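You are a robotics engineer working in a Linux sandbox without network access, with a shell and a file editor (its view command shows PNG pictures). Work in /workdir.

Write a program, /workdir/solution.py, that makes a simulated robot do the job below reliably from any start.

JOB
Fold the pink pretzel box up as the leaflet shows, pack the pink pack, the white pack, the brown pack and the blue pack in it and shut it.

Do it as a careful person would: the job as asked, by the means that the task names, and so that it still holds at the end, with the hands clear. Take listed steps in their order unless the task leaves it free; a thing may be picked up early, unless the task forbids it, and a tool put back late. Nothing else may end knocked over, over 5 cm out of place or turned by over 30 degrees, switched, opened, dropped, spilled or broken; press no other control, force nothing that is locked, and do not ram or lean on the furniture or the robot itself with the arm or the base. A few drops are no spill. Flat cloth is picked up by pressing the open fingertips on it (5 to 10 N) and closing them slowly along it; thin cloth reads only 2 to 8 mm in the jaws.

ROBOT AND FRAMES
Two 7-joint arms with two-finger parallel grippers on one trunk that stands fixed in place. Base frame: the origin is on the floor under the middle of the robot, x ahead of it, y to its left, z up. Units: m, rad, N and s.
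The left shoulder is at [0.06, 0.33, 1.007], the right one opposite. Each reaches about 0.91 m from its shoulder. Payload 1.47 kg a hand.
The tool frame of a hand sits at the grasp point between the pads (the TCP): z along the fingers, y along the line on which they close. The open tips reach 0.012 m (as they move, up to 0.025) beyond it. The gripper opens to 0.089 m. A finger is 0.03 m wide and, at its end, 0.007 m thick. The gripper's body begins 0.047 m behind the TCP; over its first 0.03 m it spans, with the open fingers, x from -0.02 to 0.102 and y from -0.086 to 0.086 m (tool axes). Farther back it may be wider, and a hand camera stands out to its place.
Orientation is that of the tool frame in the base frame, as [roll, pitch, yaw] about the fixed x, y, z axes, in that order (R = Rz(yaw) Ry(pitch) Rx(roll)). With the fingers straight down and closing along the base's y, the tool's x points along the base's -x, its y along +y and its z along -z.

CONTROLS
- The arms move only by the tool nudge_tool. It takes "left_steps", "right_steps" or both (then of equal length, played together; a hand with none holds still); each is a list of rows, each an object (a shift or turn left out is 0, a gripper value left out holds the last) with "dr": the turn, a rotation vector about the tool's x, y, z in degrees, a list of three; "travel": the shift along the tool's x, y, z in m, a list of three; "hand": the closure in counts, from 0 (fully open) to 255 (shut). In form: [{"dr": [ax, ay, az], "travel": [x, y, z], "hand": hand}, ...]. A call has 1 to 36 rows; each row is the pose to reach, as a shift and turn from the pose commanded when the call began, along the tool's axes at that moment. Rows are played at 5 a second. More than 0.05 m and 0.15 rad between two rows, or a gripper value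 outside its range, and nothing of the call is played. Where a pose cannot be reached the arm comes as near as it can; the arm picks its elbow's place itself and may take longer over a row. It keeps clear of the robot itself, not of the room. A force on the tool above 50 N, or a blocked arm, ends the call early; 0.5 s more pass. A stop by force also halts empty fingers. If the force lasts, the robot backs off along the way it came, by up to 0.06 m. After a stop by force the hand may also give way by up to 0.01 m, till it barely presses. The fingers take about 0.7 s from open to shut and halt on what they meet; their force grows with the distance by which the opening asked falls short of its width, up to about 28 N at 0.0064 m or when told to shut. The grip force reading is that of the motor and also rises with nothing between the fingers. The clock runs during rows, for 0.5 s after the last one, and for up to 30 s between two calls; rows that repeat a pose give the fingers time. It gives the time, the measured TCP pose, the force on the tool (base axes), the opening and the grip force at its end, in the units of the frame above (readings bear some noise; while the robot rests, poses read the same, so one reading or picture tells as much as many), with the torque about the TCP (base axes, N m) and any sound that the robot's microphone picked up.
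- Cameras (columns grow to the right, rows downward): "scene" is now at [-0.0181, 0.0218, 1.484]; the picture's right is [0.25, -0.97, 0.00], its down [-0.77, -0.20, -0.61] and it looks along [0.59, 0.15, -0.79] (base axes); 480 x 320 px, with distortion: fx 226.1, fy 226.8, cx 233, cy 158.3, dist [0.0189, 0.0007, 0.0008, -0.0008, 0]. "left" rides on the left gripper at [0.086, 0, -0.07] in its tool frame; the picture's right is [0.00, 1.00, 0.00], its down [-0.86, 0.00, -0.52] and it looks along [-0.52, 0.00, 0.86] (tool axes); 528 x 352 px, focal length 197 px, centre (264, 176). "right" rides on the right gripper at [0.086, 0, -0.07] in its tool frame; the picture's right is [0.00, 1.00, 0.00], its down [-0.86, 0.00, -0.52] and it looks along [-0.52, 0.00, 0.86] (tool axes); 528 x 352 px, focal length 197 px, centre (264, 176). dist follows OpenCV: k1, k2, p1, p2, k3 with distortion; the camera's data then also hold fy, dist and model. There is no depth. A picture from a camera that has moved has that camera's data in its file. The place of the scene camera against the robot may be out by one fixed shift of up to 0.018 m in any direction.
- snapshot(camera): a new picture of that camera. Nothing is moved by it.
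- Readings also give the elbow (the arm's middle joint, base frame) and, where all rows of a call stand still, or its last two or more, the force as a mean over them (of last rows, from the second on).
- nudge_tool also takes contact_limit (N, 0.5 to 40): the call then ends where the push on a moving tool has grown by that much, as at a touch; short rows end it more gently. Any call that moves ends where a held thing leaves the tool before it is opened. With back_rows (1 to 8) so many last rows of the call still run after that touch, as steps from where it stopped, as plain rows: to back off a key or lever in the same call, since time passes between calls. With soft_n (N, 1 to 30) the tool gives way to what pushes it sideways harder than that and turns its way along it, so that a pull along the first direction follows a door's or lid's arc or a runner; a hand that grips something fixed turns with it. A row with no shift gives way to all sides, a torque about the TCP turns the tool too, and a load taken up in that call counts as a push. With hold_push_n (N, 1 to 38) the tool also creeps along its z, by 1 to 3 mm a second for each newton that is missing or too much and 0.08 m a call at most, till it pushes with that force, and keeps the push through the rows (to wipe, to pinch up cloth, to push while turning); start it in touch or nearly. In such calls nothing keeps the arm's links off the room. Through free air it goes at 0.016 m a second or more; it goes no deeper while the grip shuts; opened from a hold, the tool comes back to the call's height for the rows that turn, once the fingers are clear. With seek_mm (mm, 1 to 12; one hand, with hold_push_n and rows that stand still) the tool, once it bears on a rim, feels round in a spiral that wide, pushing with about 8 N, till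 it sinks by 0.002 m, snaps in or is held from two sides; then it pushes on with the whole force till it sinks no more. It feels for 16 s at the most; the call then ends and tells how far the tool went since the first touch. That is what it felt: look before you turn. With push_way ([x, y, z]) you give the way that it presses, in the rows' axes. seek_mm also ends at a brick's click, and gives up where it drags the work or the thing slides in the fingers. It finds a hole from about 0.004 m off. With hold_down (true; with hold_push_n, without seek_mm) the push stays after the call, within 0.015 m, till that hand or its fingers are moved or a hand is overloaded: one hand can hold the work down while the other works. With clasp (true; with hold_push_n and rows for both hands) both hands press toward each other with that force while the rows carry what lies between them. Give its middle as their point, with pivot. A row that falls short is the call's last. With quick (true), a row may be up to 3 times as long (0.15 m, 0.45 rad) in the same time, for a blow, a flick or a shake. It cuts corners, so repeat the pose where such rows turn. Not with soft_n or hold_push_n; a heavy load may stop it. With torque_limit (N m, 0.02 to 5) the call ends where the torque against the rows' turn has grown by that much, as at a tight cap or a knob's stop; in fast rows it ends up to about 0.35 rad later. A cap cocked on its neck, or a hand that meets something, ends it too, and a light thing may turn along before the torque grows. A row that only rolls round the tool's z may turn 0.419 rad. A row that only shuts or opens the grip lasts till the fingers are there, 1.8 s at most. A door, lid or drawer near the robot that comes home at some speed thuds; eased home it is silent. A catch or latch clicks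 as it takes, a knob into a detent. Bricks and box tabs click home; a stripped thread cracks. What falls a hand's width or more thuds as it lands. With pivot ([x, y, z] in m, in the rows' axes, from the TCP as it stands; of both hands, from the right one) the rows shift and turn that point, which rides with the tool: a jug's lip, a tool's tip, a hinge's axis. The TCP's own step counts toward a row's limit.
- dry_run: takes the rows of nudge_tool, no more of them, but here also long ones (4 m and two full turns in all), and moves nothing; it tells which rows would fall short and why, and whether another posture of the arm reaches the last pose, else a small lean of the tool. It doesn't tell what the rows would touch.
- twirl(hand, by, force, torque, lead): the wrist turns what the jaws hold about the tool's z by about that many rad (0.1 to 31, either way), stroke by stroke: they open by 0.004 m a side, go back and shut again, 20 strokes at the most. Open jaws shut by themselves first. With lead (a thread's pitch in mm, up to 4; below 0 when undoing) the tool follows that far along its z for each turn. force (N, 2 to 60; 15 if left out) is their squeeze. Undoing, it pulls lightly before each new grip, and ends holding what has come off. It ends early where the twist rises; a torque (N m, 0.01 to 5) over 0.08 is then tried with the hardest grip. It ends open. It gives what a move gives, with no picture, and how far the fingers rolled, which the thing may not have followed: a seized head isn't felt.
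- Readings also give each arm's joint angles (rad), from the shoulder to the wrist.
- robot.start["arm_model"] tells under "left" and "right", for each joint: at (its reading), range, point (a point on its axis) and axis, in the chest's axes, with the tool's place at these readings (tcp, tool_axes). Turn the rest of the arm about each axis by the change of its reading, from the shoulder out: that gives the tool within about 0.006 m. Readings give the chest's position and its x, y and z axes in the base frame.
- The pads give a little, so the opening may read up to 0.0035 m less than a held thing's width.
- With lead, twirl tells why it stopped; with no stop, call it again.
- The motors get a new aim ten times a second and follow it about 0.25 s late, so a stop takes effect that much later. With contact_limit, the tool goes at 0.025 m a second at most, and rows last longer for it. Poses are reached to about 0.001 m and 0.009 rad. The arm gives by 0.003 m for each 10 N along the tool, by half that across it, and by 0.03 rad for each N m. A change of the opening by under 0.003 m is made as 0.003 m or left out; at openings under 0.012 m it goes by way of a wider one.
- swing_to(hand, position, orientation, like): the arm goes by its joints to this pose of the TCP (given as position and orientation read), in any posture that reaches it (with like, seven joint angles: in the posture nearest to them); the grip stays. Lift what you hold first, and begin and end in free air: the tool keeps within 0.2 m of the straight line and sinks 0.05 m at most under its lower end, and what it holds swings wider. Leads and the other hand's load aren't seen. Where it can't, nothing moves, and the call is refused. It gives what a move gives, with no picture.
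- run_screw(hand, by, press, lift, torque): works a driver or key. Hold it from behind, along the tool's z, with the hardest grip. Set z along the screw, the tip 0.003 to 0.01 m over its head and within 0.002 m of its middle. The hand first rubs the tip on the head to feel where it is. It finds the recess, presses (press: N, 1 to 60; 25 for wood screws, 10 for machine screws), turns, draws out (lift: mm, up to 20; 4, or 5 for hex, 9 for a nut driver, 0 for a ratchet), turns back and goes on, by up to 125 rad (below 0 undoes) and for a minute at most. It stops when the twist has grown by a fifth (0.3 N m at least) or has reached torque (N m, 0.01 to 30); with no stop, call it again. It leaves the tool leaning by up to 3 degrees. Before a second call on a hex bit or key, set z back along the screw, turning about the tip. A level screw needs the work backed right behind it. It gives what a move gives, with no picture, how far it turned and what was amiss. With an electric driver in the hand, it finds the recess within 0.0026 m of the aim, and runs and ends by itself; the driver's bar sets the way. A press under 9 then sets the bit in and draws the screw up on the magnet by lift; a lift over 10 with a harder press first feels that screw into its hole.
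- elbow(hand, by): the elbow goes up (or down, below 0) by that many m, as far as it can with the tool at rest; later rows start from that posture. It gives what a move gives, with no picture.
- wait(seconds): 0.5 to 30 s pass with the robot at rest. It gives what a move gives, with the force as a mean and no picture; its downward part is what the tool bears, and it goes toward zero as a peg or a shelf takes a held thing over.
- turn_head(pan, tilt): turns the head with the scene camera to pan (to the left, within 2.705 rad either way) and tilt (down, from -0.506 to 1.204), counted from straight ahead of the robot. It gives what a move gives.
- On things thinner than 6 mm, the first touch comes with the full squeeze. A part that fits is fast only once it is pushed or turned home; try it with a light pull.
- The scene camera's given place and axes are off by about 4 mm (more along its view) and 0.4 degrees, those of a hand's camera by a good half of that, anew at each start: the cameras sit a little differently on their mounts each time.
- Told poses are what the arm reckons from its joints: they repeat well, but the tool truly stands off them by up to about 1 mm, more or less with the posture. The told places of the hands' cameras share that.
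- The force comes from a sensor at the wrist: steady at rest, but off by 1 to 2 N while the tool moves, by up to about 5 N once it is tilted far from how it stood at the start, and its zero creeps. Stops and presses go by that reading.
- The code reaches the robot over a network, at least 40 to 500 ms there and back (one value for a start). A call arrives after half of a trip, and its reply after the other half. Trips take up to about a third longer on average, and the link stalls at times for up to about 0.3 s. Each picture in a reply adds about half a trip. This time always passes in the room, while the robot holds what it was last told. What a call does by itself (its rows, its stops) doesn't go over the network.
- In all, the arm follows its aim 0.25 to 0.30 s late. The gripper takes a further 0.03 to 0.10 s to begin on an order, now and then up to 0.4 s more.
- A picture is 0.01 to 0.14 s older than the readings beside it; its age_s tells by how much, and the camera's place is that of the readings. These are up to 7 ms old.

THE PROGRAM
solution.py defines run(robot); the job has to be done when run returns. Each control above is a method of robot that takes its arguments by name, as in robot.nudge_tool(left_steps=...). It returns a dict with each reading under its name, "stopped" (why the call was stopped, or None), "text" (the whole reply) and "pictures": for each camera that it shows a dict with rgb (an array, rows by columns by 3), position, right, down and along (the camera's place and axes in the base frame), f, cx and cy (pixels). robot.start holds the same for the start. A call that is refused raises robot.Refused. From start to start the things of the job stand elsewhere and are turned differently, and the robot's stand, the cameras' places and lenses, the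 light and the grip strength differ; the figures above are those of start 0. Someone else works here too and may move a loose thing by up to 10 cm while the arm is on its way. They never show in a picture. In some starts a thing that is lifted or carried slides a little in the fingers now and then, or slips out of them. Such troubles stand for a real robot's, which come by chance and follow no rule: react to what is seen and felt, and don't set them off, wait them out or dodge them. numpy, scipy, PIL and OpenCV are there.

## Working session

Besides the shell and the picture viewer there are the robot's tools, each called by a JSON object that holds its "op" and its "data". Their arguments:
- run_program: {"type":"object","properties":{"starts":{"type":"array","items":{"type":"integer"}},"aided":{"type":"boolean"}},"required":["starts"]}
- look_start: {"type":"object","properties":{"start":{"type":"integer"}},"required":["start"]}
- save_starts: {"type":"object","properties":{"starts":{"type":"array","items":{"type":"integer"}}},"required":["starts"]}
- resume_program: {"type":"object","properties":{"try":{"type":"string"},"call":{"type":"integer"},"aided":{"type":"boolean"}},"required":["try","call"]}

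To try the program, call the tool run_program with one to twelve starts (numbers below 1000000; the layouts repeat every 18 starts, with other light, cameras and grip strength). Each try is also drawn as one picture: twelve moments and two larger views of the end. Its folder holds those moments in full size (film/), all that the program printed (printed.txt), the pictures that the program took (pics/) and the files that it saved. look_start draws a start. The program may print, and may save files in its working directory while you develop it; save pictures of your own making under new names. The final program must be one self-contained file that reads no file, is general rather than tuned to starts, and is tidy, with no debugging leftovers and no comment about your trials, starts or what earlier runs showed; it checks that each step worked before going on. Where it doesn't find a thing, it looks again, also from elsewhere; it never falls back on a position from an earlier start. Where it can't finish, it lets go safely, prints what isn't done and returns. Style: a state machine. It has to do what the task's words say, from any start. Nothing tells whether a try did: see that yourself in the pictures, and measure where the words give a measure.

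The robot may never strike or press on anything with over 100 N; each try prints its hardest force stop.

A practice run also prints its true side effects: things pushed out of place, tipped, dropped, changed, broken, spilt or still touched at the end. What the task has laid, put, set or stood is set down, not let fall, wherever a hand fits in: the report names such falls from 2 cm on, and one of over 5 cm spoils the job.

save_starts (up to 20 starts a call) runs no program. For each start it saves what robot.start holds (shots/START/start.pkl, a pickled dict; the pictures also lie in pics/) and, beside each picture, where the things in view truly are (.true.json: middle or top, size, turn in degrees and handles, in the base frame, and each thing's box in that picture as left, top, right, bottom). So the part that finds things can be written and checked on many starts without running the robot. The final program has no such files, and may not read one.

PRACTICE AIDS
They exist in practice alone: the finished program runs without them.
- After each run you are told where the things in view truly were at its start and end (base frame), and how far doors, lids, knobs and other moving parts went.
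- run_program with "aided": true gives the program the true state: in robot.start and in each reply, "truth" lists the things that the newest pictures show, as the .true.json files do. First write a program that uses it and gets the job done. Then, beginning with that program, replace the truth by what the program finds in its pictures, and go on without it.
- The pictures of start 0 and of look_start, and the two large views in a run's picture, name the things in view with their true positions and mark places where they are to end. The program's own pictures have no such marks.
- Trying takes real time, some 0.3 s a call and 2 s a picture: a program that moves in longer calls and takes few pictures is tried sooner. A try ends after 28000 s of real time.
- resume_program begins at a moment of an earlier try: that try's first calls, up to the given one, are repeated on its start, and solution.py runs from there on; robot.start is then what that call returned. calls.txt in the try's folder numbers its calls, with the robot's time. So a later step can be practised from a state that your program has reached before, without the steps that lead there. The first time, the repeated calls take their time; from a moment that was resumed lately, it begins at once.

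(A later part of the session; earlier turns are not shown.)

```bash
cd /workdir && cat dev/eyes.py
```

```text
# ---------------------------------------------------------------- the box

def mirrored(half):
    return half + [(-u, v) for u, v in reversed(half)]


def blank_panels():
    """name: (parent, a point of the hinge, the way the panel runs from it, outline), on the flat blank.

    u runs from the near side to the far side and v from the front wall to the lid.
    """
    panels = {
        'floor': (None, (0, 0), (0, 1), mirrored([(SIDE, -WALL), (SIDE, WALL)])),
        'front wall': ('floor', (0, -WALL), (0, -1), mirrored([(83, -WALL), (83, -141.1)])),
        'wall top': ('front wall', (0, -141.1), (0, -1), mirrored([(81, -141.1), (81, -145.8)])),
        'inner wall': ('wall top', (0, -145.8), (0, -1), mirrored([(81, -145.8), (78.5, -196.8), (63, -196.8),
                                                                  (60, -199.3), (31, -199.3), (28, -196.8)])),
        'back wall': ('floor', (0, WALL), (0, 1), mirrored([(83, WALL), (83, LID)])),
        'lid': ('back wall', (0, LID), (0, 1), mirrored([(WING, LID), (WING, FLAP)])),
        'flap': ('lid', (0, FLAP), (0, 1), mirrored([(74.5, FLAP), (64.5, 353.5)]))}
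    for side, s in SIDES.items():
        panels[side + ' side'] = ('floor', (s * SIDE, 0), (s, 0),
                                  [(s * SIDE, -EAR), (s * 137.1, -EAR), (s * 137.1, EAR), (s * SIDE, EAR)])
        for end, e in ENDS.items():
            ear = [(85, EAR), (135.6, EAR), (135.6, 124), (126, 143.5), (85, 143.5)]
            panels[f'{side} {end} ear'] = (side + ' side', (0, e * EAR), (0, e), [(s * u, e * v) for u, v in ear])
        wing = [(WING, 146.5), (91, 150), (103, 160), (114, 175), (126, 197.5), (126, 285), (WING, 303)]
        panels[side + ' wing'] = ('lid', (s * WING, 0), (s, 0), [(s * u, v) for u, v in wing])
    return panels


PANELS = blank_panels()


class Box(Frame):
    """The box as it is believed to be: the middle of its floor, and the angle of every fold."""

    def __init__(self, x, y, yaw, angles=None):
        super().__init__(x, y, yaw)
        self.angles = {**dict.fromkeys(PANELS, 0.0), **(angles or {})}
        self.agreement = 0.0     # the share of its outline that the pictures it was fitted to bear out

    @property
    def lid_is_up(self):
        return self.angles['back wall'] + self.angles['lid'] > 45

    def at(self, place):
        return Box(place.x, place.y, place.yaw, self.angles)

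    def folded(self, angles):
        return Box(self.x, self.y, self.yaw, {**self.angles, **angles})

    def faces(self, eye=np.zeros(3)):
        """name: (corners of the panel's face that is seen from `eye`, {fold that carries it: (axis, pivot)})."""
        placed, faces = {None: (self.axes, self.origin + Z * CARD / 2, {})}, {}
        for name, (parent, hinge, way, outline) in PANELS.items():
            R, t, folds = placed[parent]
            pivot, axis = np.array([*hinge, 0.0]), np.array([way[1], -way[0], 0.0])
            folds = {**folds, name: (R @ axis, t + R @ pivot)}
            R = R @ turn(axis, self.angles[name])
            t = folds[name][1] - R @ pivot
            face = math.copysign(CARD / 2, (eye - t) @ R[:, 2])
            placed[name], faces[name] = (R, t, folds), (np.array([(u, v, face) for u, v in outline]) @ R.T + t, folds)
        return faces


# ---------------------------------------------------------------- pictures

def ramp(values, low, high):
    return np.clip((values - low) / (high - low), 0, 1)


def sample(image, pixels, outside=0.0):
    pixels = np.asarray(pixels, np.float32)
    return cv2.remap(image, pixels[..., 0], pixels[..., 1], cv2.INTER_LINEAR, borderValue=(outside,) * 3)


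def table_grid(xs, ys, z):
    return np.stack(np.broadcast_arrays(np.asarray(xs, float)[:, None], np.asarray(ys, float), TABLE + z), -1)


def filled(shape, polygons):
    mask = np.zeros(shape, np.float32)
    for polygon in polygons:
        cv2.fillPoly(mask, [np.round(np.clip(polygon, -4000, 4000) * 16).astype(np.int32)], 1.0, shift=4)
    return mask


class Sight:
    """A picture of a hand camera. `mount` is that camera's error: a shift in mm and a turn in degrees."""

    def __init__(self, picture, mount):
        rgb, self.f = np.asarray(picture['rgb'], np.float32), picture['f']
        self.centre = np.array([picture['cx'], picture['cy']]) - 0.5
        if 'dist' in picture:
            lens = lambda fy: np.array([[self.f, 0, self.centre[0]], [0, fy, self.centre[1]], [0, 0, 1]])
            rgb = cv2.undistort(rgb, lens(picture['fy']), np.array(picture['dist']), None, lens(self.f))
        self.told_eye = np.array(picture['position']) * 1000
        self.told_axes = np.array([picture[axis] for axis in ('right', 'down', 'along')]).T
        self.mount, self.shape = mount, rgb.shape[:2]
        self.rose = rgb @ np.float32([1, -2, 1])
        self.logs = np.log(cv2.GaussianBlur(rgb, (0, 0), 0.6) + 8)
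        self.contrast = np.sqrt(sum(cv2.Sobel(self.logs, -1, *order) ** 2 for order in ((1, 0), (0, 1))).mean(2)) / 8
        light, red, blue = self.logs[..., 1], *(self.logs[..., i] - self.logs[..., 1] for i in (0, 2))
        woody = (red > 0.03) & (blue < -0.2) & (light > 4)
        wood = [np.median(part[woody]) for part in (light, red, blue)] if woody.sum() > 3000 else (5.0, 0.19, -0.34)
        self.tint = np.dstack([light - wood[0], red - wood[1], blue - wood[2]]).astype(np.float32)
        _, red, blue = cv2.split(self.tint)
        self.pink = ramp(red + blue, 0.30, 0.40) * ramp(red, -0.04, 0.02) * ramp(light, 3.7, 4.0)
        self.wood = ramp(blue, 0.21, 0.13) * ramp(red, -0.18, -0.12) * ramp(light, 3.6, 3.9)
        self.card_odds = 1.3 * self.pink - 0.7 * self.wood - 0.3

    @property
    def eye(self):
        return self.told_eye + self.told_axes @ self.mount[:3]

    @property
    def axes(self):
        return self.told_axes @ turn(self.mount[3:], 1)

    def project(self, points):
        local = (points - self.eye) @ self.axes
        return self.f * local[..., :2] / np.maximum(local[..., 2:], 5.0) + self.centre

    def plan(self, image, grid, outside=0.0):
        return sample(image, self.project(grid), outside)

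    def silhouette(self, box):
        return filled(self.shape, [self.project(corners) for corners, _ in box.faces(self.eye).values()])


# ---------------------------------------------------------------- finding the box

BLOOM = 0.45                     # pixels by which the card looks larger than it is
MOUNT_PLAY = [0.7, 0.7, 0.8, 0.08, 0.08, 0.08]                   # kept small, as the marks of one picture err together


def search_box(box, sights):
    """The place on the whole table at which the box covers the most pink and the least wood."""
    cell, half = 6.0, 64
    xs, ys = np.arange(100, 1000, cell), np.arange(-600, 900, cell)
    best = (-np.inf, box)
    plans = [sight.plan(sight.card_odds, table_grid(xs, ys, 0)) for sight in sights]
    for yaw in np.arange(-90, 90, 4.0):
        guess, score = box.at(Frame(box.x, box.y, yaw)), 0
        for sight, plan in zip(sights, plans):
            rays = [corners - sight.eye for corners, _ in guess.faces().values()]
            shadows = [sight.eye + ray * (TABLE - sight.eye[2]) / np.minimum(ray[:, 2:], -20) for ray in rays]
            kernel = filled((2 * half + 1,) * 2, [(s - guess.origin)[:, 1::-1] / cell + half for s in shadows])
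            score = score + cv2.filter2D(plan, -1, kernel, borderType=cv2.BORDER_CONSTANT)
        i, j = np.unravel_index(np.argmax(score), score.shape)
        best = max(best, (score[i, j], box.at(Frame(xs[i], ys[j], yaw))), key=lambda pair: pair[0])
    return best[1]


def outline_marks(box, sight, reach):
    """Points of the box's silhouette, and how far out, in pixels, the picture shows its edge at each.

    Gives the points, their outward normals, those offsets, the folds that carry each point and the
    number of points at which the picture plainly disagrees. Panels seen edge-on show no pink and are left out.
    """
    points, ways, carriers, edge_on = [], [], [], []
    for corners, folds in box.faces(sight.eye).values():
        normal, view = np.cross(*(corners[1:3] - corners[0])), sight.eye - corners.mean(0)
        if abs(normal @ view) < 0.2 * np.linalg.norm(normal) * np.linalg.norm(view):
            edge_on.append(sight.project(corners))
        for start, end in zip(corners, np.roll(corners, -1, 0)):
            count = int(np.linalg.norm(end - start) / 7)
            points += [start + (end - start) * (k + 1) / (count + 1) for k in range(count)]
            ways += [(end - start) / np.linalg.norm(end - start)] * count
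            carriers += [folds] * count
    points = np.array(points)
    pixels = sight.project(points)
    normals = (sight.project(points + ways) - pixels)[:, ::-1] * (1, -1)
    normals /= np.linalg.norm(normals, axis=1, keepdims=True) + 1e-9
    across = lambda image, steps: sample(image, pixels[:, None] + normals[:, None] * np.array(steps)[:, None])
    covered = across(sight.silhouette(box), (-4, -2, 2, 4)) @ (1, 1, -1, -1)
    normals *= np.sign(covered)[:, None]
    usable = (np.abs(covered) > 1.7) & np.all((pixels > 6) & (pixels < np.array(sight.shape[::-1]) - 7), axis=1)
    usable &= across(filled(sight.shape, edge_on), (-4, -2, 0, 2)).sum(1) < 0.1
    steps = np.arange(-reach - 3, reach + 3.1, 0.5)
    drop = cv2.filter2D(across(sight.rose, steps), -1, np.float32([[1, 2, 2, 1.5, 0, -1.5, -2, -2, -1]]) / 6.5)
    pink, wood = across(sight.pink, steps), across(sight.wood, steps)
    peak = 6 + np.argmax((drop * np.roll(pink, 5, 1) * (1 - np.roll(pink, -5, 1)))[:, 6:-6], axis=1)
    rows = np.arange(len(points))
    near = peak[:, None] + np.arange(-3, 4)
    weights = np.maximum(drop[rows[:, None], near] - 0.6 * drop[rows, peak, None], 1e-6)
    offsets = (steps[near] * weights).sum(1) / weights.sum(1) - BLOOM
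    found = usable & (drop[rows, peak] > 15) & (pink[rows, peak - 5] > 0.5) & (pink[rows, peak + 5] < 0.5)
    wrong = usable & ~found & ((wood[:, :4].mean(1) > 0.5) | (pink[:, -4:].mean(1) > 0.5))
    return points[found], normals[found], offsets[found], [carriers[i] for i in rows[found]], wrong.sum()


def fit_box(box, sights, loose=(), doubt=20.0, mounts=()):
    """Fit the box's place, known to about `doubt`, and its `loose` folds to the edges in the pictures.

    The cameras' `mounts`, if given, are fitted as well. Gives None if the pictures don't agree.
    """
    spread = np.array([doubt, doubt, doubt / 3] + [8] * len(loose) + MOUNT_PLAY * len(mounts))
    state = prior = np.concatenate([[box.x, box.y, box.yaw], [box.angles[name] for name in loose], *mounts])
    for reach in (14, 9, 5, 3, 3):
        slopes, offsets, wrong = [], [], 0
        for sight in sights:
            points, normals, offset, carriers, disagree = outline_marks(box, sight, reach)
            if len(points) < 3:
                continue
            spin = lambda axis, pivot, p=points: np.cross(axis, p - pivot) * math.pi / 180
            motions = [X + 0 * points, Y + 0 * points, spin(Z, box.origin)]
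            for name in loose:
                carried = np.array([name in folds for folds in carriers])
                motions.append(spin(*carriers[carried.argmax()][name]) * carried[:, None] if carried.any() else 0 * points)
            for mount in mounts:
                own = sight.axes.T * (mount is sight.mount)
                motions += [0 * points - axis for axis in own] + [-spin(axis, sight.eye) for axis in own]
            slopes.append(((sight.project(points + motions) - sight.project(points)) * normals).sum(-1).T)
            offsets.append(offset)
            wrong += disagree
        if not slopes:
            return None
        slopes, offsets = np.vstack(slopes), np.concatenate(offsets)
        change = np.zeros(len(state))
        for scale in (reach, reach / 2, reach / 4, 0.8):
            weighted = slopes.T / (1 + ((offsets - slopes @ change) / scale) ** 2)
            change = np.linalg.solve(weighted @ slopes + np.diag(spread ** -2.0),
                                     weighted @ offsets + (prior - state) / spread ** 2)
        state = state + change
        box = Box(*state[:3], {**box.angles, **dict(zip(loose, state[3:]))})
        for mount, values in zip(mounts, state[3 + len(loose):].reshape(-1, 6)):
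            mount[:] = values
    agree = np.sum(np.abs(offsets - slopes @ change) < 1.5)
    box.agreement = agree / (len(offsets) + wrong + 8)
    return box if box.agreement >= 0.66 and agree >= 20 else None


def read_folds(box, sights, *names):
    """The box with these folds at the angles whose silhouette suits the pictures best."""
    def score(option):
        fit = sum(np.vdot(sight.silhouette(option), sight.card_odds) for sight in sights)
        return fit - sum(abs(option.angles[name] - box.angles[name]) for name in names)
    choices = product(np.arange(0.0, 101, 2 + 2 * len(names)), repeat=len(names))
    return max((box.folded(dict(zip(names, angles))) for angles in choices), key=score)


# ---------------------------------------------------------------- finding the table

CELL = 5.0
MAP_X, MAP_Y = np.arange(200, 950, CELL), np.arange(-850, 850, CELL)


def on_map(polygons):
    return filled((len(MAP_X), len(MAP_Y)), [(p[:, 1::-1] - (MAP_Y[0], MAP_X[0])) / CELL for p in polygons]) > 0


def share_under(marked, yaw, half_length, half_width):
    """For every place on the map, the share of marked cells under a rectangle that lies there."""
    outline = rectangle(Frame(0, 0, yaw), (-half_length, half_length), (-half_width, half_width))
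    kernel = filled((49, 49), [outline[:, 1::-1] / CELL + 24])
    return cv2.filter2D(marked.astype(np.float32), -1, kernel / kernel.sum())


def rectangle(frame, us, vs):
    return frame.world([(us[0], vs[0], 0), (us[1], vs[0], 0), (us[1], vs[1], 0), (us[0], vs[1], 0)])


def footprint(pack, margin):
    return rectangle(pack, *[(-size / 2 - margin, size / 2 + margin) for size in PACK[:2]])


class Table:
    """The wooden top: its front edge (x), its left end (y) and a map of where it is bare."""

    def __init__(self, sights):
        wood = lambda xs, ys: np.max([sight.plan(sight.wood, table_grid(xs, ys, 0)) for sight in sights], axis=0)
        xs = np.arange(180.0, 620)
        self.edge = self.steepest(xs, wood(xs, np.arange(-400, 400, 4)).mean(1), 'front edge')
        ys = np.arange(900.0, 200, -1)
        self.left_end = self.steepest(ys, wood(self.edge + np.arange(10, 320, 4), ys).mean(0), 'left end')
        self.bare = wood(MAP_X, MAP_Y) > 0.4

    @staticmethod
    def steepest(places, profile, what):
        rise = np.convolve(profile, np.r_[np.ones(6), 0, -np.ones(6)] / 6, 'valid')
        require(rise.max() > 0.15, f"the table's {what} was not found")
        return float(places[6 + rise.argmax()])


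# ---------------------------------------------------------------- finding the packs

BANDS = {'pink': (-0.05, 0.23, 0.38), 'white': (0.33, -0.15, 0.25),          # against the wood: log brightness,
         'brown': (-0.80, 0.06, 0.23), 'blue': (0.10, -0.51, 0.48)}          # log red/green and log blue/green
# A pack's top face: its width, its height and the doubt that it earns. The pack lies flat, tilted, on another, on edge.
TOPS = (PACK[1], PACK[2], 0.0), (PACK[1], 33.0, 0.1), (PACK[1], 43.0, 0.17), (PACK[2], PACK[1], 0.2)
LIKELY, CERTAIN = 0.85, 1.15     # scores of something that looks like a pack


def pack_kernels(yaw, cell, width):
    """Weights over the top of a pack at this heading: for edges that run across it, and for edges of any kind."""
    reach = np.arange(-int(52 / cell), int(52 / cell) + 1) * cell
    along, across, _ = np.abs(np.moveaxis((table_grid(reach, reach, 0) - Z * TABLE) @ turn(Z, yaw), -1, 0))
    out, between_sides = np.maximum(along - PACK[0] / 2, across - width / 2), ramp(width / 2 - across, 1, 4)
    bell = lambda distance, blur: np.exp(-0.5 * (distance / max(blur, cell / 2)) ** 2)
    sides, ends, band_edges, band, contents, around = (np.float32(k / k.sum()) for k in (
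        bell(across - width / 2, 1.2) * ramp(along, 37, 34), bell(along - PACK[0] / 2, 1.2) * between_sides,
        bell(along - 5, 1.0) * between_sides, ramp(along, 2.8, 1.8) * between_sides,
        ramp(out, -4, -8) * ramp(along, 7, 10), bell(out - 7, 3)))
    return 0.4 * ends + 0.7 * band_edges - 0.8 * sides, 0.9 * contents - 0.5 * band - 0.4 * around


def pack_scores(sight, xs, ys, yaws, top):
    """How well a pack with that top suits the picture, for every heading and every place on the grid."""
    grid = table_grid(xs, ys, top[1])
    colours, contrast = sight.plan(sight.logs, grid), sight.plan(sight.contrast, grid)
    slope = cv2.Sobel(colours, -1, 0, 1) + 1j * cv2.Sobel(colours, -1, 1, 0)
    grain = np.tanh(contrast / 0.03) * (slope ** 2).sum(2) / ((abs(slope) ** 2).sum(2) + 1e-6)
    for yaw in yaws:
        plans = np.float32((grain * np.exp(-2j * math.radians(yaw))).real), np.tanh(contrast / 0.05)
        yield sum(cv2.filter2D(plan, -1, kernel, borderType=cv2.BORDER_CONSTANT)
                  for plan, kernel in zip(plans, pack_kernels(yaw, xs[1] - xs[0], top[0]))) - top[2]


def spot_packs(sight, xs, ys, yaws, tops=TOPS[:1]):
    """Everything on that grid that looks like a pack, best first: (score, colour, place, top)."""
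    scores = np.array([list(pack_scores(sight, xs, ys, yaws, top)) for top in tops])
    best, spots = scores.max((0, 1)), []
    while best.max() > LIKELY:
        i, j = np.unravel_index(best.argmax(), best.shape)
        kind, k = np.unravel_index(scores[..., i, j].argmax(), scores.shape[:2])
        place, (width, height, _) = Frame(xs[i], ys[j], yaws[k]), tops[kind]
        band = place.world([[(0, share * width, height) for share in np.linspace(-0.4, 0.4, 11)]])
        tint = np.median(sight.plan(sight.tint, band)[0], axis=0)
        spots += [(float(best[i, j]), name, place, tops[kind]) for name, colour in BANDS.items()
                  if np.linalg.norm((tint - colour) * (0.25, 1, 1)) < 0.15]
        best[np.hypot(xs[:, None] - xs[i], ys - ys[j]) < 42] = 0
    return spots


def find_packs(sights, table):
    """colour: (score, place), for the packs that these pictures show on the table."""
    xs, ys = np.arange(table.edge - 30, table.edge + 520, 2.5), np.arange(-800, table.left_end, 2.5)
    spots = [spot for sight in sights for spot in spot_packs(sight, xs, ys, np.arange(0.0, 180, 10))]
    return {name: (score, place) for score, name, place, _ in sorted(spots, key=lambda spot: spot[0])}


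def refine_pack(sight, name, place):
    """The exact place of the pack of that colour, which was last seen at `place`; None if it is not in view."""
    def best_spot(around, reach, cell, yaws, tops):
        steps = np.arange(-reach - 40, reach + 41, cell)
        spots = spot_packs(sight, around.x + steps, around.y + steps, around.yaw + yaws, tops)
        return next((spot[2:] for spot in spots if spot[1] == name), (None, None))
    rough, top = best_spot(place, 130, 2.0, np.arange(-90.0, 90, 10), TOPS)
    return rough and (best_spot(rough, 12, 1.0, np.arange(-8.0, 9, 2), [top])[0] or rough)
```

```bash
cd /workdir && cat dev/core.py
```

```text
"""Fold the pretzel box as its leaflet shows, pack the four packs into it and shut it.

One hand pins the card while the other folds it. Everything is found with the hand cameras, by fitting
a model of the box to the pictures. Lengths are in mm and angles in degrees.
"""
import math
import re
from collections import Counter
from contextlib import suppress
from itertools import product

import cv2
import numpy as np
from scipy.spatial.transform import Rotation

X, Y, Z = np.eye(3)
TABLE = 740.0                    # height of the table top
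OPEN, PAD = 89.0, 15.2           # the gripper's widest opening; half a finger's width
GIVE = 0.55                      # how far the arm yields, in mm per newton
CARD, PACK = 1.6, (74.0, 52.0, 21.0)
SIDE, WALL, EAR, LID, FLAP, WING = 83.5, 87.1, 84.8, 141.1, 308.0, 80.0   # creases, from the floor's middle
SIDES, ENDS = {'far': 1, 'near': -1}, {'back': 1, 'front': -1}


class Setback(Exception):
    """Something did not come out as it should have."""


def require(condition, otherwise):
    if not condition:
        raise Setback(otherwise)


# ---------------------------------------------------------------- geometry

def turn(axis, degrees):
    return Rotation.from_rotvec(np.asarray(axis, float) * math.radians(degrees)).as_matrix()


def polar(length, degrees):
    return length * np.array([math.cos(math.radians(degrees)), math.sin(math.radians(degrees))])


def wrapped(degrees):
    return (degrees + 180) % 360 - 180


def heading(vector):
    return math.degrees(math.atan2(vector[1], vector[0]))


def grip_axes(camera, toward=0.0, lean=0.0):
    """Tool axes, fingers down: the camera on heading `camera`, the wrist leaning to heading `toward`."""
    return turn([*polar(1, toward + 90), 0], lean) @ turn(Z, camera) @ np.diag([1.0, -1.0, -1.0])


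def tip_reach(width):
    """How far the finger tips stand out beyond the TCP; they swing on an arc."""
    return math.sqrt(55.0 ** 2 - (width / 2 - 9.0) ** 2) - 29.8


class Frame:
    """A place on the table and a heading."""

    def __init__(self, x, y, yaw):
        self.x, self.y, self.yaw = x, y, yaw
        self.origin, self.axes = np.array([x, y, TABLE]), turn(Z, yaw)

    def world(self, point):
        return self.origin + np.asarray(point, float) @ self.axes.T

    def local(self, point):
        return (np.asarray(point, float) - self.origin) @ self.axes

    def child(self, u, v, yaw):
        return Frame(*self.world((u, v, 0))[:2], self.yaw + yaw)

    def toward(self, other, share):
        return Frame(*(self.origin + share * (other.origin - self.origin))[:2], self.yaw + share * (other.yaw - self.yaw))

    def distance(self, other):
        return float(np.linalg.norm(self.origin - other.origin))

    def near(self, other, distance, degrees):
        return self.distance(other) < distance and abs(self.yaw - other.yaw) < degrees

    def pose(self, point, axes, width=0.0):
        return self.world(point), self.axes @ axes, width


BASE = Frame(0.0, 0.0, 0.0)


# ---------------------------------------------------------------- the arms

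class Kinematics:
    def __init__(self, start, hand):
        model, chest = start['arm_model'][hand], np.array(start['chest position'])
        self.rest, self.range = np.array(model['at']), np.array(model['range'])
        self.points = (np.array(model['point']) + chest) * 1000
        self.axes = np.array(model['axis']) / np.linalg.norm(model['axis'], axis=1)[:, None]
        self.tcp = (np.array(model['tcp']) + chest) * 1000
        self.tool = np.array(model['tool_axes']).T
        self.shoulder, self.sign = self.points[0], np.sign(self.axes[0, 2])

    def forward(self, q):
        turns = Rotation.from_rotvec(self.axes * (q - self.rest)[:, None]).as_matrix()
        R, t, points, axes = np.eye(3), np.zeros(3), np.empty((7, 3)), np.empty((7, 3))
        for i in range(7):
            points[i], axes[i] = R @ self.points[i] + t, R @ self.axes[i]
            t, R = t + R @ (self.points[i] - turns[i] @ self.points[i]), R @ turns[i]
        return R @ self.tcp + t, R @ self.tool, points, axes

    def inverse(self, tcp, tool):
        """Joint angles with the elbow up, and whether they reach that pose with room to spare."""
        bearing = math.radians(heading(tcp - self.shoulder))
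        q = np.array([self.sign * bearing, 0.3, 0.0, 1.8, 0.0, 1.0, 0.0])
        roll = self.forward(q)[1].T @ tool
        q[6] = self.sign * math.atan2(roll[1, 0] - roll[0, 1], roll[0, 0] + roll[1, 1])
        free = [0, 1, 3, 4, 5, 6]
        for _ in range(60):
            t, R, points, axes = self.forward(q)
            miss = np.r_[tcp - t, 300 * Rotation.from_matrix(tool @ R.T).as_rotvec()]
            if np.linalg.norm(miss) < 0.2:
                break
            J = np.vstack([np.cross(axes, t - points).T, 300 * axes.T])[:, free]
            dq = np.linalg.solve(J.T @ J + 400 * np.eye(6), J.T @ miss)
            q[free] += dq / max(1, np.abs(dq).max() / 0.4)
        q[6] = (q[6] + math.pi) % (2 * math.pi) - math.pi
        spare = np.minimum(q - self.range[:, 0], self.range[:, 1] - q).min()
        return q, np.linalg.norm(miss) < 1 and spare > 0.08 and q[3] > 0.7


class Arm:
    """One arm. A pose is (the point midway between the finger tips, tool axes, opening)."""

    def __init__(self, rig, hand):
        self.rig, self.hand = rig, hand
        self.kinematics = Kinematics(rig.robot.start, hand)
        self.width, self.zero, self.mount = min(self.opening, OPEN), np.zeros(3), np.zeros(6)
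        self.carrying = False
        self.resync()

    def reading(self, name):
        return np.array(self.rig.reply[self.hand + '_' + name])

    @property
    def axes(self):
        return Rotation.from_euler('xyz', self.reading('orientation')).as_matrix()

    @property
    def opening(self):
        return float(self.reading('width')) * 1000

    @property
    def tip(self):
        return self.reading('position') * 1000 + self.axes[:, 2] * tip_reach(self.width)

    @property
    def height(self):
        return self.tip[2] - TABLE

    @property
    def force(self):
        return self.reading('wrist_force') - self.zero

    @property
    def blocked(self):
        """Whether something keeps the fingers from closing as far as they were told to."""
        return self.opening > self.width + 1.3

    def tare(self):
        self.zero = self.reading('wrist_force')

    def resync(self):
        """Take the measured pose for the commanded one, as the robot does after a stop."""
        self.aim, self.aim_axes, self.strained = self.tip, self.axes, False

    def shifted(self, by=0.0, width=None):
        return self.aim + by, self.aim_axes, self.width if width is None else width

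    def raised(self, height):
        return self.shifted(Z * max(0.0, TABLE + height - self.aim[2]))

    def is_at(self, pose):
        return np.linalg.norm(self.tip - pose[0]) < 12 and np.linalg.norm(self.axes - pose[1]) < 0.1

    def reaches(self, pose):
        tip, R, width = pose
        return self.kinematics.inverse(tip - R[:, 2] * tip_reach(width), R)[1]

    def rows(self, poses):
        tcp = self.aim - self.aim_axes[:, 2] * tip_reach(self.width)
        return [{'travel': ((tip - R[:, 2] * tip_reach(width) - tcp) @ self.aim_axes / 1000).tolist(),
                 'dr': Rotation.from_matrix(self.aim_axes.T @ R).as_rotvec(degrees=True).tolist(),
                 'hand': int(round(255 * np.clip(1 - width / OPEN, 0, 1)))} for tip, R, width in poses]

    def subdivide(self, poses, step, spin, close):
        out, (p0, R0, w0) = [], self.shifted()
        for p1, R1, w1 in poses:
            twist = Rotation.from_matrix(R0.T @ R1).as_rotvec(degrees=True)
            n = math.ceil(max(1, np.linalg.norm(p1 - p0) / step, np.linalg.norm(twist) / spin, abs(w1 - w0) / close))
            out += [(p0 + (p1 - p0) * k, R0 @ turn(twist, k), w0 + (w1 - w0) * k) for k in np.arange(1, n + 1) / n]
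            p0, R0, w0 = p1, R1, w1
        return out

    def move(self, *poses, step=35.0, spin=7.0, close=25.0, **options):
        """Go through the poses. Gives False if a touch ended the move, which takes a `contact_limit`."""
        poses = self.subdivide(poses, step, spin, close)
        while poses:
            require(self.blocked or not self.carrying, f'the {self.hand} hand is empty')
            batch = poses[:36]
            stopped = self.rig.call('nudge_tool', **{self.hand + '_steps': self.rows(batch)}, **options)['stopped']
            row = re.search(r'row (\d+)', stopped or '')
            played = int(np.clip(int(row.group(1)), 1, len(batch))) if row else len(batch)
            self.aim, self.aim_axes, self.width = batch[played - 1]
            miss = 0 if self.strained else np.linalg.norm(self.tip - self.aim) - np.linalg.norm(self.force)
            if stopped or miss > 4:
                self.resync()
            if not stopped:
                require(miss < 15, f'the {self.hand} arm fell short')
            elif 'left the tool' in stopped:
                require(not self.carrying, f'the {self.hand} hand lost what it held')
                played = min(played, max(len(poses) - 1, 1))
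            else:
                require('contact_limit' in options, f'the {self.hand} arm was stopped: {stopped}')
                return False
            poses = poses[played:]
        return True

    def lower(self, *poses):
        """Go gently through what should be free air."""
        require(self.move(*poses, step=10, contact_limit=6), f'the {self.hand} hand met something on its way')

    def press(self, newtons, way, rows=8, **options):
        """Creep along `way` until the tool pushes with that force."""
        self.strained = True
        self.move(*[self.shifted()] * rows, hold_push_n=float(np.clip(newtons - self.zero @ way, 1, 38)),
                  push_way=(way @ self.aim_axes).tolist(), **options)
        self.aim = self.aim + way * ((self.tip - self.aim - GIVE * self.force) @ way)

    def withdraw(self, height=110.0):
        """Ease off whatever the hand presses on and go straight up."""
        tip = self.tip
        self.strained = True
        self.move((tip, self.aim_axes, self.width), (tip + Z * 25, self.aim_axes, self.width), step=6)
        self.resync()
        self.move(self.raised(height))

    def glide(self, pose):
        """Go to the pose in a straight line, turning the way round that keeps the wrist off its stop."""
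        (p0, R0, _), (p1, R1, width) = self.shifted(), pose
        bearings = [heading(p - self.kinematics.shoulder) for p in (p0, p1)]
        swing = np.diff([bearing + wrapped(heading(R[:, 0]) - bearing) for bearing, R in zip(bearings, (R0, R1))])[0]
        tilt = Rotation.from_matrix((turn(Z, swing) @ R0).T @ R1).as_rotvec(degrees=True)
        shares = np.linspace(0, 1, 2 + int(abs(swing) / 45))[1:]
        self.move(*[(p0 + (p1 - p0) * k, turn(Z, swing * k) @ R0 @ turn(tilt, k), width) for k in shares], spin=8)

    def travel(self, pose, height=110.0):
        """Rise to that height, swing over to the pose with the elbow up, and come down to it."""
        tip, R, width = pose
        if self.aim[2] < TABLE + height - 5:
            self.move(self.raised(height))
        over = tip + Z * max(0.0, TABLE + height - tip[2])
        tcp = over - R[:, 2] * tip_reach(self.width)
        try:
            stopped = self.rig.call('swing_to', hand=self.hand, position=(tcp / 1000).tolist(),
                                    orientation=Rotation.from_matrix(R).as_euler('xyz').tolist(),
                                    like=self.kinematics.inverse(tcp, R)[0].tolist())['stopped']
        except Setback:
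            self.glide((over, R, self.width))
        else:
            self.resync()
            require(not stopped, f'the {self.hand} arm was stopped: {stopped}')
            self.aim, self.aim_axes = over, R
        if over[2] > tip[2] or abs(width - self.width) > 1:
            self.move(pose, close=45)

    def look(self):
        return Sight(self.rig.call('snapshot', camera=self.hand)['pictures'][self.hand], self.mount)


class Rig:
    """The robot, its latest readings and the number of clicks heard."""

    def __init__(self, robot):
        self.robot, self.reply, self.clicks = robot, robot.start, 0
        self.left, self.right = Arm(self, 'left'), Arm(self, 'right')

    def move_both(self, left, right, **options):
        """Take both hands through their poses, one row each."""
        stopped = self.call('nudge_tool', left_steps=self.left.rows(left), right_steps=self.right.rows(right), **options)['stopped']
        for arm, poses in ((self.left, left), (self.right, right)):
            arm.aim, arm.aim_axes, arm.width = poses[-1]
            if stopped:
                arm.resync()

    def call(self, control, **arguments):
        try:
            reply = getattr(self.robot, control)(**arguments)
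        except self.robot.Refused as refusal:
            raise Setback(f'{control} was refused: {refusal}') from refusal
        self.clicks += str(reply.get('heard')).count('click')
        self.reply = {**self.reply, 'stopped': None, **reply}
        return self.reply
```

```bash
cd /workdir && cat dev/skills.py; cat dev/v.py dev/vt.py dev/ed.py
```

```text
# ---------------------------------------------------------------- holding and moving the box

def settle_on(arm, newtons):
    """Press down, and go on pressing while the other hand works."""
    for push in (newtons / 2, newtons):
        arm.press(push, -Z)
        arm.move(arm.shifted(arm.force * (0.7, 0.7, 0) * newtons / push))
    arm.press(newtons, -Z, rows=4, hold_down=True)


class Hold:
    """A way of pinning the box: which hand presses where, how it stands, how hard it presses and what that folds."""

    def __init__(self, hand, point, axes, width, newtons, folds=()):
        self.hand, self.point, self.axes, self.width, self.newtons = hand, np.array(point), axes, width, newtons
        self.folds = dict(folds)

    def over(self, box, height):
        return box.pose(self.point + Z * height, self.axes, self.width)

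    def apply(self, arm, box):
        arm.move(self.over(box, max(70 - self.point[2], 22)))
        arm.tare()
        arm.lower(self.over(box, 6))
        settle_on(arm, self.newtons)
        require(-15 < arm.height - self.point[2] < 6, f'the {self.hand} hand did not come down on the card')


class Backstop(Hold):
    """The finger tips only stand against a wall, so that the box cannot slide that way."""

    def apply(self, arm, box):
        aside = box.child(0, -7, 0)
        arm.move(self.over(aside, 30))
        arm.tare()
        arm.lower(self.over(aside, 0), self.over(box, 0))


FLOOR_FRONT = Hold('right', (0, -45, 3), grip_axes(0, 270, 35), 0, 28)
FLOOR_BACK = Hold('left', (0, 45, 3), grip_axes(0, 90, 30), 0, 28)
BACK_EARS = Hold('left', (0, 88, 53), grip_axes(90), OPEN, 16, {'far side': 91, 'near side': 91})
FLOOR_MIDDLE = Hold('right', (40, -10, 1), grip_axes(0, 290, 8), 0, 30)
LID_FLAT = Hold('right', (0, 185, 3), grip_axes(0, 270, 25), 0, 25)
FRONT_STOP = Backstop('right', (0, -102, 38), grip_axes(270, 270, 25), OPEN, 0)


def drag(rig, box, goal):
    """Slide the open blank under the tips of both hands, which go a little further since they slip."""
    def at(arm, place, z):
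        if arm is rig.left:
            return place.world((0, back, z)), grip_axes(0), 0.0
        return place.world((0, front, z)), grip_axes(10, 190, lean), 0.0
    front, back = (-170, 200) if box.angles['front wall'] < 10 else (0, 250)
    for lean in (0, 15, 30):
        if all(rig.right.reaches(at(rig.right, place, z)) for place in (box, goal) for z in (0, 110)):
            break
    arms = (rig.left, rig.right)
    for arm in arms:
        arm.travel(at(arm, box, 22))
        arm.tare()
        arm.lower(at(arm, box, 6))
    for arm in arms:
        arm.press(8, -Z, hold_down=True)
    way = max(8, *(np.linalg.norm(at(arm, goal, 0)[0] - at(arm, box, 0)[0]) for arm in arms))
    places = [box.toward(goal, share) for share in np.linspace(0, 1.15 + 5 / way, min(36, 4 + int(way / 10)))]
    rig.move_both(*[[at(arm, place, arm.aim[2] - TABLE) for place in places] for arm in arms], hold_push_n=8)
    for arm in arms:
        arm.withdraw()


def at_front_wall(box, z, width):
    return box.pose((0, -EAR, z), grip_axes(0), width)


def grip_front_wall(arm, box):
    arm.travel(at_front_wall(box, 70, 34))
    arm.tare()
    arm.lower(at_front_wall(box, 25, 34))
    arm.move(at_front_wall(box, 25, 0), at_front_wall(box, 25, 0), close=12)
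    require(2.5 < arm.opening < 9, 'the front wall is not in the fingers')


def slide_by_front_wall(arm, box, goal):
    arm.move(*[at_front_wall(box.toward(goal, share), 26, 0) for share in np.linspace(0, 1, 5)],
             at_front_wall(goal, 24.5, 0), step=10, spin=2.5)


def release_front_wall(arm):
    arm.move(arm.shifted(width=30), close=10)
    arm.move(arm.raised(110))


# ---------------------------------------------------------------- folding
# A `hinge` is a frame on a crease with x along the flat panel; r is the distance out from that crease.

NOD = 15.0                       # keeps the left wrist clear of its shoulder at the lid's near corner


def outer_pad(hinge, camera, r, z, lean, width=OPEN, nod=0.0):
    """The pose that has the end of the outer finger's pad at r, z. `nod` tips the wrist towards the camera's side."""
    axes = grip_axes(camera, 0, lean) @ turn(Y, -nod)
    return hinge.pose(np.array([r, 0, z]) - turn(Y, lean) @ X * width / 2, axes, width)


def against_panel(length, degrees):
    """Where the end of an upright finger stands (r, z) when it holds a panel at that angle."""
    cos, sin = polar(1, degrees)
    if degrees <= 90:
        overlap = np.interp(degrees, (0, 30, 50, 70, 90), (0, 0, 2, 7, 14))
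        return np.array([length * cos + CARD / 2 * sin, length * sin - overlap])
    return np.array([(length - 14) * cos + CARD / 2 * sin, (length - 14) * sin + CARD / 2 * (1 - cos)])


def fold_panel(arm, hinge, camera, length, last, overhang=False, narrow=OPEN):
    """Carry a flat panel's edge up on a finger pad, and push the panel over to `last`, since card springs back."""
    lean = 6 if overhang else 4
    at = lambda r, z: outer_pad(hinge, camera, r, z, lean, np.interp(r, (-20, 15), (narrow, OPEN)))
    arm.travel(at(length + 7, 18))
    arm.tare()
    if overhang:
        arm.lower(at(length + 7, -4), at(length + 3, -4))
    else:
        arm.move(at(length + 5, 6), at(length + 4, 2), step=6)
        arm.press(3.5, -Z)
    arm.press(6, hinge.axes @ -X, rows=10)
    off_edge = lambda point: (point - at(length, 0)[0]) @ hinge.axes
    if not overhang and off_edge(arm.tip)[0] > -8:
        arm.press(14, -Z)
    offset = np.array([max(off_edge(arm.aim)[0], -10), off_edge(arm.tip)[2]])
    arm.move(*[at(*against_panel(length, a) + offset * np.interp(a, (45, 100), (1, 0)))
               for a in np.r_[0:40:4.5, 44:last:8, last]])
    arm.move(*[at(*against_panel(length, a)) for a in np.arange(last, 85, -15)], at(14, length - 5), at(16, length + 25))
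    arm.resync()


def fold_ear(arm, box, side, end):
    """Sweep an ear round its crease into the box."""
    def at(degrees, lift=0.0):
        along, inward = polar(42, degrees)
        u = 92 - inward + np.interp(degrees, (40, 85), (PAD, -PAD))
        z = np.interp(degrees, (20, 90, 150), (12, 30, 22))
        return box.pose((SIDES[side] * u, ENDS[end] * (EAR + along + 13), z + lift), grip_axes(0))
    arm.travel(at(-45, 60), height=90)
    arm.move(at(-45), step=15)
    arm.move(*[at(a) for a in np.linspace(-25, 168, 22)], step=12)
    arm.move(at(135), at(120, 65), step=15)


def straighten_side(arm, box, side):
    """Push a side that has sagged outward upright again."""
    at = lambda u, z: box.pose((SIDES[side] * (u + PAD), -50, z), grip_axes(0))
    arm.travel(at(124, 85), height=90)
    arm.move(at(124, 36), step=20)
    arm.move(at(86, 36), at(104, 40), step=10)
    arm.move(at(108, 90))


def scoop(arm, hinge, camera, length, last, nod=0.0):
    """Get a finger pad under a row of panels where it overhangs the table, and swing the row up."""
    pad = lambda r, z, lean=20.0: outer_pad(hinge, camera, r, z, lean, nod=nod * lean / 20)
    arm.travel(pad(length + 10, 22))
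    arm.tare()
    arm.lower(pad(length + 8, -10))
    arm.strained = True
    arm.move(pad(length - 3.5, -10), step=6)
    arm.move(*[pad(*polar(length - np.interp(a, (0, 40, 90), (4, 12, 17)), a), np.interp(a, (40, 90), (20, 0)))
               for a in np.r_[0:last:10, last]], step=12)


def front_hinge(box, u=0.0):
    return box.child(u, -WALL, -90)


def raise_front_wall(arm, box):
    hinge = front_hinge(box, -64)
    scoop(arm, hinge, 90, 112, 102)
    arm.move(outer_pad(hinge, 90, 10, 95, 0), outer_pad(hinge, 90, 45, 88, 0), outer_pad(hinge, 90, 100, 80, 0),
             outer_pad(hinge, 90, 110, 130, 0), step=15)
    arm.resync()


def straddle(hinge, wall, inner, along, lean, width=None):
    """The inner finger's tip on the inner wall and the outer one's on the front wall, which stand at these angles."""
    tip = polar(54, wall) + polar(4.7, wall + min(inner - wall - 12, 90)) + polar(along, inner)
    tip += polar(CARD / 2, inner - 90) + (0, CARD / 2)
    normal, across = polar(1, wall - 90), polar(1, -lean)
    if width is None:
        width = (CARD / 2 - (tip - (0, CARD / 2)) @ normal) / (across @ normal)
    return outer_pad(hinge, 90, *(tip + across * width), lean, width)


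def roll_inner_wall(arm, box):
    """Roll the inner wall over the front ears, and keep it pinched against the front wall."""
    hinge = front_hinge(box, 54)
    at = lambda r, z, lean, width: outer_pad(hinge, 90, r, z, lean, width)
    if box.angles['inner wall'] < 30:
        arm.travel(at(122, 45, 45, 0))
        arm.move(at(75, 45, 45, 0), step=12)
        start = [straddle(hinge, 40, 85, 32, 45, 0), straddle(hinge, 65, 115, 32, 45, 30)]
    else:                        # it is creased already and leans in by itself
        arm.travel(at(80, 55, 45, 68))
        start = [at(44, 26, 45, 68), at(24, 39, 45, 60)]
    arm.move(*start, *[straddle(hinge, *state) for state in (
        (83, 140, 32, 45, 46), (89, 165, 33, 43), (90, 190, 35, 36), (90, 215, 36, 25), (90, 240, 36, 12),
        (90, 250, 36, 8), (90, 260, 36, 3), (90, 270, 36, 0))], step=8, close=6)
    pinch = hinge.pose((-2.4, 0, 18), grip_axes(90))
    arm.move(pinch, pinch)
    require(2.5 < arm.opening < 9, 'the inner wall did not come down against the front wall')


def press_tabs(arm, pincher, box):
    """Press on the top of the pinched wall, ever harder, until both tabs have clicked home."""
    over = lambda v, z: box.pose((-68, v, z), grip_axes(65, 185, 16))
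    with suppress(Setback):
        arm.rig.call('elbow', hand=pincher.hand, by=0.1)
    arm.move(over(25, 100))
    arm.move(over(-EAR, 74), step=20)
    arm.tare()
    arm.lower(over(-EAR, 62))
    arm.press(10, -Z)
    arm.press(20, -Z, hold_down=True)
    pincher.move(pincher.shifted(width=16), close=16)
    for newtons in (20, 29, 38):
        if arm.rig.clicks < 2:
            arm.press(newtons, -Z)
    arm.withdraw(80)
    arm.move(over(25, 100))


def tuck_ear(arm, box, side):
    """Push a back ear flat against its side, so that it springs back no further than square."""
    def at(degrees, z=24.0):
        along, across = polar(45, degrees)
        return box.pose((SIDES[side] * (85 - across / 2), 86.5 + along + PAD, z), grip_axes(90), across + 9)
    arm.travel(at(60, 85), height=85)
    arm.move(at(60), step=15)
    arm.move(*[at(a) for a in range(70, 181, 10)], step=10, close=8)
    arm.move(*[at(a) for a in (160, 130, 100, 80)], at(80, 85), step=15, close=15)


def raise_back_wall(arm, box):
    """Scoop the lid up, pull the back wall upright by it, and lay the lid back for its wings to be folded."""
    hinge = box.child(-60, LID, 90)
    grip = lambda point, width=0.0: hinge.pose((point[0], 0, point[1]), grip_axes(-90), width)
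    along_lid = lambda wall, lid, length: polar(54, wall) - (54, 0) + polar(length, lid)
    scoop(arm, hinge, -90, 212, 90, NOD)
    arm.move(outer_pad(hinge, -90, CARD / 2, 190, 0, 8), close=20)
    arm.move(grip((0, 190)), grip((0, 190)))
    arm.tare()
    arm.move(*[grip(along_lid(a, np.interp(a, (45, 90), (90, 104)), 178)) for a in range(20, 91, 10)], step=10)
    pull = hinge.axes @ turn(Y, -104) @ X
    arm.press(6, pull, rows=12)
    upright = arm.force @ pull < -3
    arm.move(*[grip(along_lid(wall, lid, 167) + (0, 17)) for wall, lid in
               ((75, 100), (55, 90), (35, 75), (20, 60), (10, 45), (5, 30), (2, 20))], step=14)
    arm.move(arm.shifted(width=50), close=12)
    arm.resync()
    arm.move(arm.raised(185), step=15)
    require(upright, 'the back wall did not come up')


def behind_box(box, u, v, z, lean=35.0):
    return box.pose((u, v, z), grip_axes(0, 90, lean) @ turn(Y, NOD * u / 72))


def behind_lid(box, u, wall, lid, along, lean):
    """Shut finger tips on the lid's outside, so far along it, with the back wall and the lid at these angles."""
    off = CARD + 4.7 * abs(math.sin(math.radians(wall + lid + lean)))
    return behind_box(box, u, *(WALL, 0) + polar(54, wall) + polar(along, wall + lid) + polar(off, wall + lid - 90), lean)


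def stand_lid_up(arm, box):
    """Lift the lid by its overhanging corner, unless it is up already, and bring the fingers down behind its crease."""
    if box.lid_is_up:
        arm.travel(behind_box(box, 0, 280, 70, 40))
    else:
        arm.travel(behind_box(box, -72, FLAP + 30, 22, 40))
        arm.tare()
        arm.lower(behind_box(box, -72, FLAP + 24, -14, 40))
        arm.move(behind_box(box, -72, FLAP + 3, -14, 40), step=8)
        arm.move(*[behind_lid(box, *state, 40) for state in
                   ((-72, 0, 10, 160), (-68, 5, 25, 152), (-60, 15, 45, 148), (-30, 25, 65, 140))], step=12)
    arm.move(behind_lid(box, 0, 45, 42, 18, 40), step=12)
    arm.tare()


def tip_lid(arm, box, *states):
    """Ease the lid forward. Pushed near its crease, it stands the back wall up first, and its wings clear the ears."""
    for state in states:
        arm.move(behind_lid(box, 0, *state), step=7)
        require(np.linalg.norm(arm.force) < 8, 'the lid caught on something')


def before_box(box, v, z, lean=18.0):
    return box.pose((0, v, z), grip_axes(270, 270, lean), OPEN)


def steer_flap(arm, box):
    """Push the flap in over the front wall, and stay there as its guide."""
    arm.move(before_box(box, -110, 42, 25), before_box(box, -116, 58), before_box(box, -90, 59), step=8)


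def press_lid_home(arm, box):
    arm.move(behind_lid(box, 0, 90, 87, 90, 0), step=6)
    arm.tare()
    arm.press(8, -Z, rows=12)
    shut = arm.height < 58
    arm.withdraw()
    require(shut, 'the lid did not go down')


# ---------------------------------------------------------------- handling the packs
# A pack's frame has x along its length; the fingers close across it.

GRIP_HEIGHT, SPREAD, SQUEEZED = 10.0, PACK[1] + 12, PACK[1] - 3
LOW, HIGH = 28.0, 66.0           # lifts that clear the other packs and the tray, and the box's walls


class Grip:
    """How a pack is held: the wrist's lean, how far behind the pack's middle the fingers are, and how high up."""

    def __init__(self, lean=0.0, behind=0.0):
        self.lean, self.behind = lean, behind
        self.height = GRIP_HEIGHT + 5 * math.sin(math.radians(lean))

    def pose(self, place, lift, width=SQUEEZED):
        return place.pose((-self.behind, 0, self.height + lift), grip_axes(0, 180, self.lean), width)

    def suits(self, arm, place):
        return all(arm.reaches(self.pose(place, lift)) for lift in (0, 100))


def over_pack(arm, place, grip, height):
    """A pose from which the camera looks nearly straight down on that pack, so that a tilted one is not misplaced."""
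    poses = [place.pose((-behind, 0, height), grip_axes(0, 180, max(lean, grip.lean)), SPREAD)
             for behind, lean in ((20, 22), (35, 10), (35, 0), (0, 0))]
    return next(filter(arm.reaches, poses), poses[-1])


def take_pack(arm, place, grip):
    """Go down round the pack as far as the fingers get, and grip it. Gives False if that did not work."""
    arm.move(grip.pose(place, 52, SPREAD))
    arm.tare()
    arm.move(grip.pose(place, 0, SPREAD), step=6, contact_limit=4)
    if arm.height < 2 * PACK[2] - 3:
        grip.height = arm.aim[2] - TABLE
        arm.move(arm.shifted(width=SQUEEZED), arm.shifted(width=SQUEEZED), close=8)
        arm.carrying = arm.blocked and arm.opening < SPREAD - 4
    return arm.carrying


def draw_pack(arm, place, goal, grip):
    """Draw a pack aside by pressing on its top; one that stands on edge falls flat."""
    arm.move(arm.shifted(width=SPREAD), (*arm.raised(70)[:2], SPREAD), step=20)
    arm.move(grip.pose(place, 60, 0), close=35)
    arm.tare()
    arm.move(grip.pose(place, 5, 0), step=6, contact_limit=2)
    arm.press(3, -Z)
    arm.move(arm.shifted(goal.origin - place.origin), step=5, hold_push_n=3)


def carry_pack(arm, place, grip, lift):
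    arm.move(arm.raised(grip.height + lift), step=20)
    arm.glide(grip.pose(place, lift))


def set_pack_down(arm, place, grip, floor=0.0):
    arm.tare()
    arm.move(Grip(grip.lean, grip.behind).pose(place, floor + 2), step=8, contact_limit=5)
    require(arm.height < grip.height + floor + 12, 'the pack came down on something')
    arm.carrying, width = False, arm.opening + 6
    arm.move(arm.shifted(width=width), arm.shifted(width=width), arm.shifted(Z * 55, width), step=14)


def push_pack(arm, place, by):
    """Push a pack that lies in the box sideways, to its left or (below 0) its right."""
    side = math.copysign(1, by)
    at = lambda y, z, width=0.0: place.pose((0, y, z), grip_axes(0), width)
    arm.move(at(-side * 46, 65), at(-side * 46, 30), step=15)
    arm.lower(at(-side * 46, 9))
    arm.move(at(by - side * 39.5, 9), at(by - side * 46, 9), step=6)
    arm.move(arm.raised(65), step=20)
import sys
exec(open('/workdir/dev/vt.py').read())
A=load(sys.argv[1]); ims=[A[int(i)]['rgb'][...,::-1] for i in sys.argv[2:]]
while len(ims)%3: ims.append(ims[0]*0)
cv2.imwrite('/tmp/a.png',np.vstack([np.hstack(ims[i:i+3]) for i in range(0,len(ims),3)]))
import pickle,time,json
exec(open('/workdir/dev/core.py').read()); exec(open('/workdir/dev/eyes.py').read())
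np.set_printoptions(precision=2,suppress=True,linewidth=150)
def true_box(T):
    P='pink pretzel box'; A=[(0,0)]; B=[T[P]['centre'][:2]]
    for n,uv in (('lid',(0,224.6)),('lid flap',(0,330.5)),('back wall',(0,114.1)),('front wall',(0,-114.1)),('wall top',(0,-143.5)),('left side',(-110.5,0)),('right side',(110.5,0))):
        if P+' '+n in T and abs(T[P+' '+n]['centre'][2]-.741)<.0015: A.append(uv); B.append(T[P+' '+n]['centre'][:2])
    A=np.array(A,float)@(1,1j); B=np.array(B)*1000@(1,1j)
    r=np.vdot(A-A.mean(),B-B.mean()); r=r/abs(r) if len(A)>1 else np.exp(1j*math.radians(T[P]['yaw'])); c=B.mean()-r*A.mean()
    return Box(c.real,c.imag,math.degrees(np.angle(r)))
def draw(s,pic,box,scale=2):
    im=cv2.resize(np.asarray(pic['rgb'],np.uint8)[...,::-1],None,fx=scale,fy=scale,interpolation=cv2.INTER_CUBIC)
    for c,_ in box.faces().values():
        cv2.polylines(im,[np.round(np.clip((s.project(c)+.5)*scale-.5,-4000,4000)*16).astype(np.int32)],True,(0,255,0),1,cv2.LINE_AA,4)
    return im
NAMES = {'left side': 'near side', 'right side': 'far side', 'lid flap': 'flap', 'left lid wing': 'near wing', 'right lid wing': 'far wing',
         **{f'{a} {e} ear': f'{b} {e} ear' for a, b in (('left', 'near'), ('right', 'far')) for e in ENDS}}
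def load(run):
    S=pickle.load(open(f'/workdir/runs/{run}/shots.pkl','rb'))
    for s in S: s['rgb']=cv2.imdecode(s['rgb'],1)
    return S
def tbox(s):
    T={NAMES.get(n,n):t for t in s['truth'] for n in [t['name'].replace('pink pretzel box ','')]}
    if 'pink pretzel box' not in T: return None
    t=T['pink pretzel box']; A=[(0,0)]; B=[t['centre'][:2]]
    for n, uv in (('back wall', (0, WALL)), ('front wall', (0, -WALL)), ('far side', (SIDE, 0)), ('near side', (-SIDE, 0))):
        if n in T: A.append(uv); B.append(T[n]['pivot'][:2])
    A = np.array(A, float) @ (1, 1j); B = np.array(B) * 1000 @ (1, 1j)
    r = np.vdot(A - A.mean(), B - B.mean()); r = r / abs(r) if len(A) > 2 else np.exp(1j * math.radians(t['yaw'])); c = B.mean() - r * A.mean()
    return Box(c.real, c.imag, math.degrees(np.angle(r)), {**s['box'][3], **{n:t['now'] for n,t in T.items() if n in PANELS}})
c='dev/core.py'; k='dev/skills.py'; j='dev/job.py'; e='dev/eyes.py'; d='dev/dbg.py'
def sub(f,a,b):
    s=open(f).read(); assert s.count(a)==1,(f,a,s.count(a)); open(f,'w').write(s.replace(a,b))
def between(f,a,b,new):
    s=open(f).read(); assert s.count(a)==1,(f,a,s.count(a)); i=s.index(a); m=s.index(b,i+1) if b else len(s); open(f,'w').write(s[:i]+new+s[m:])
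```

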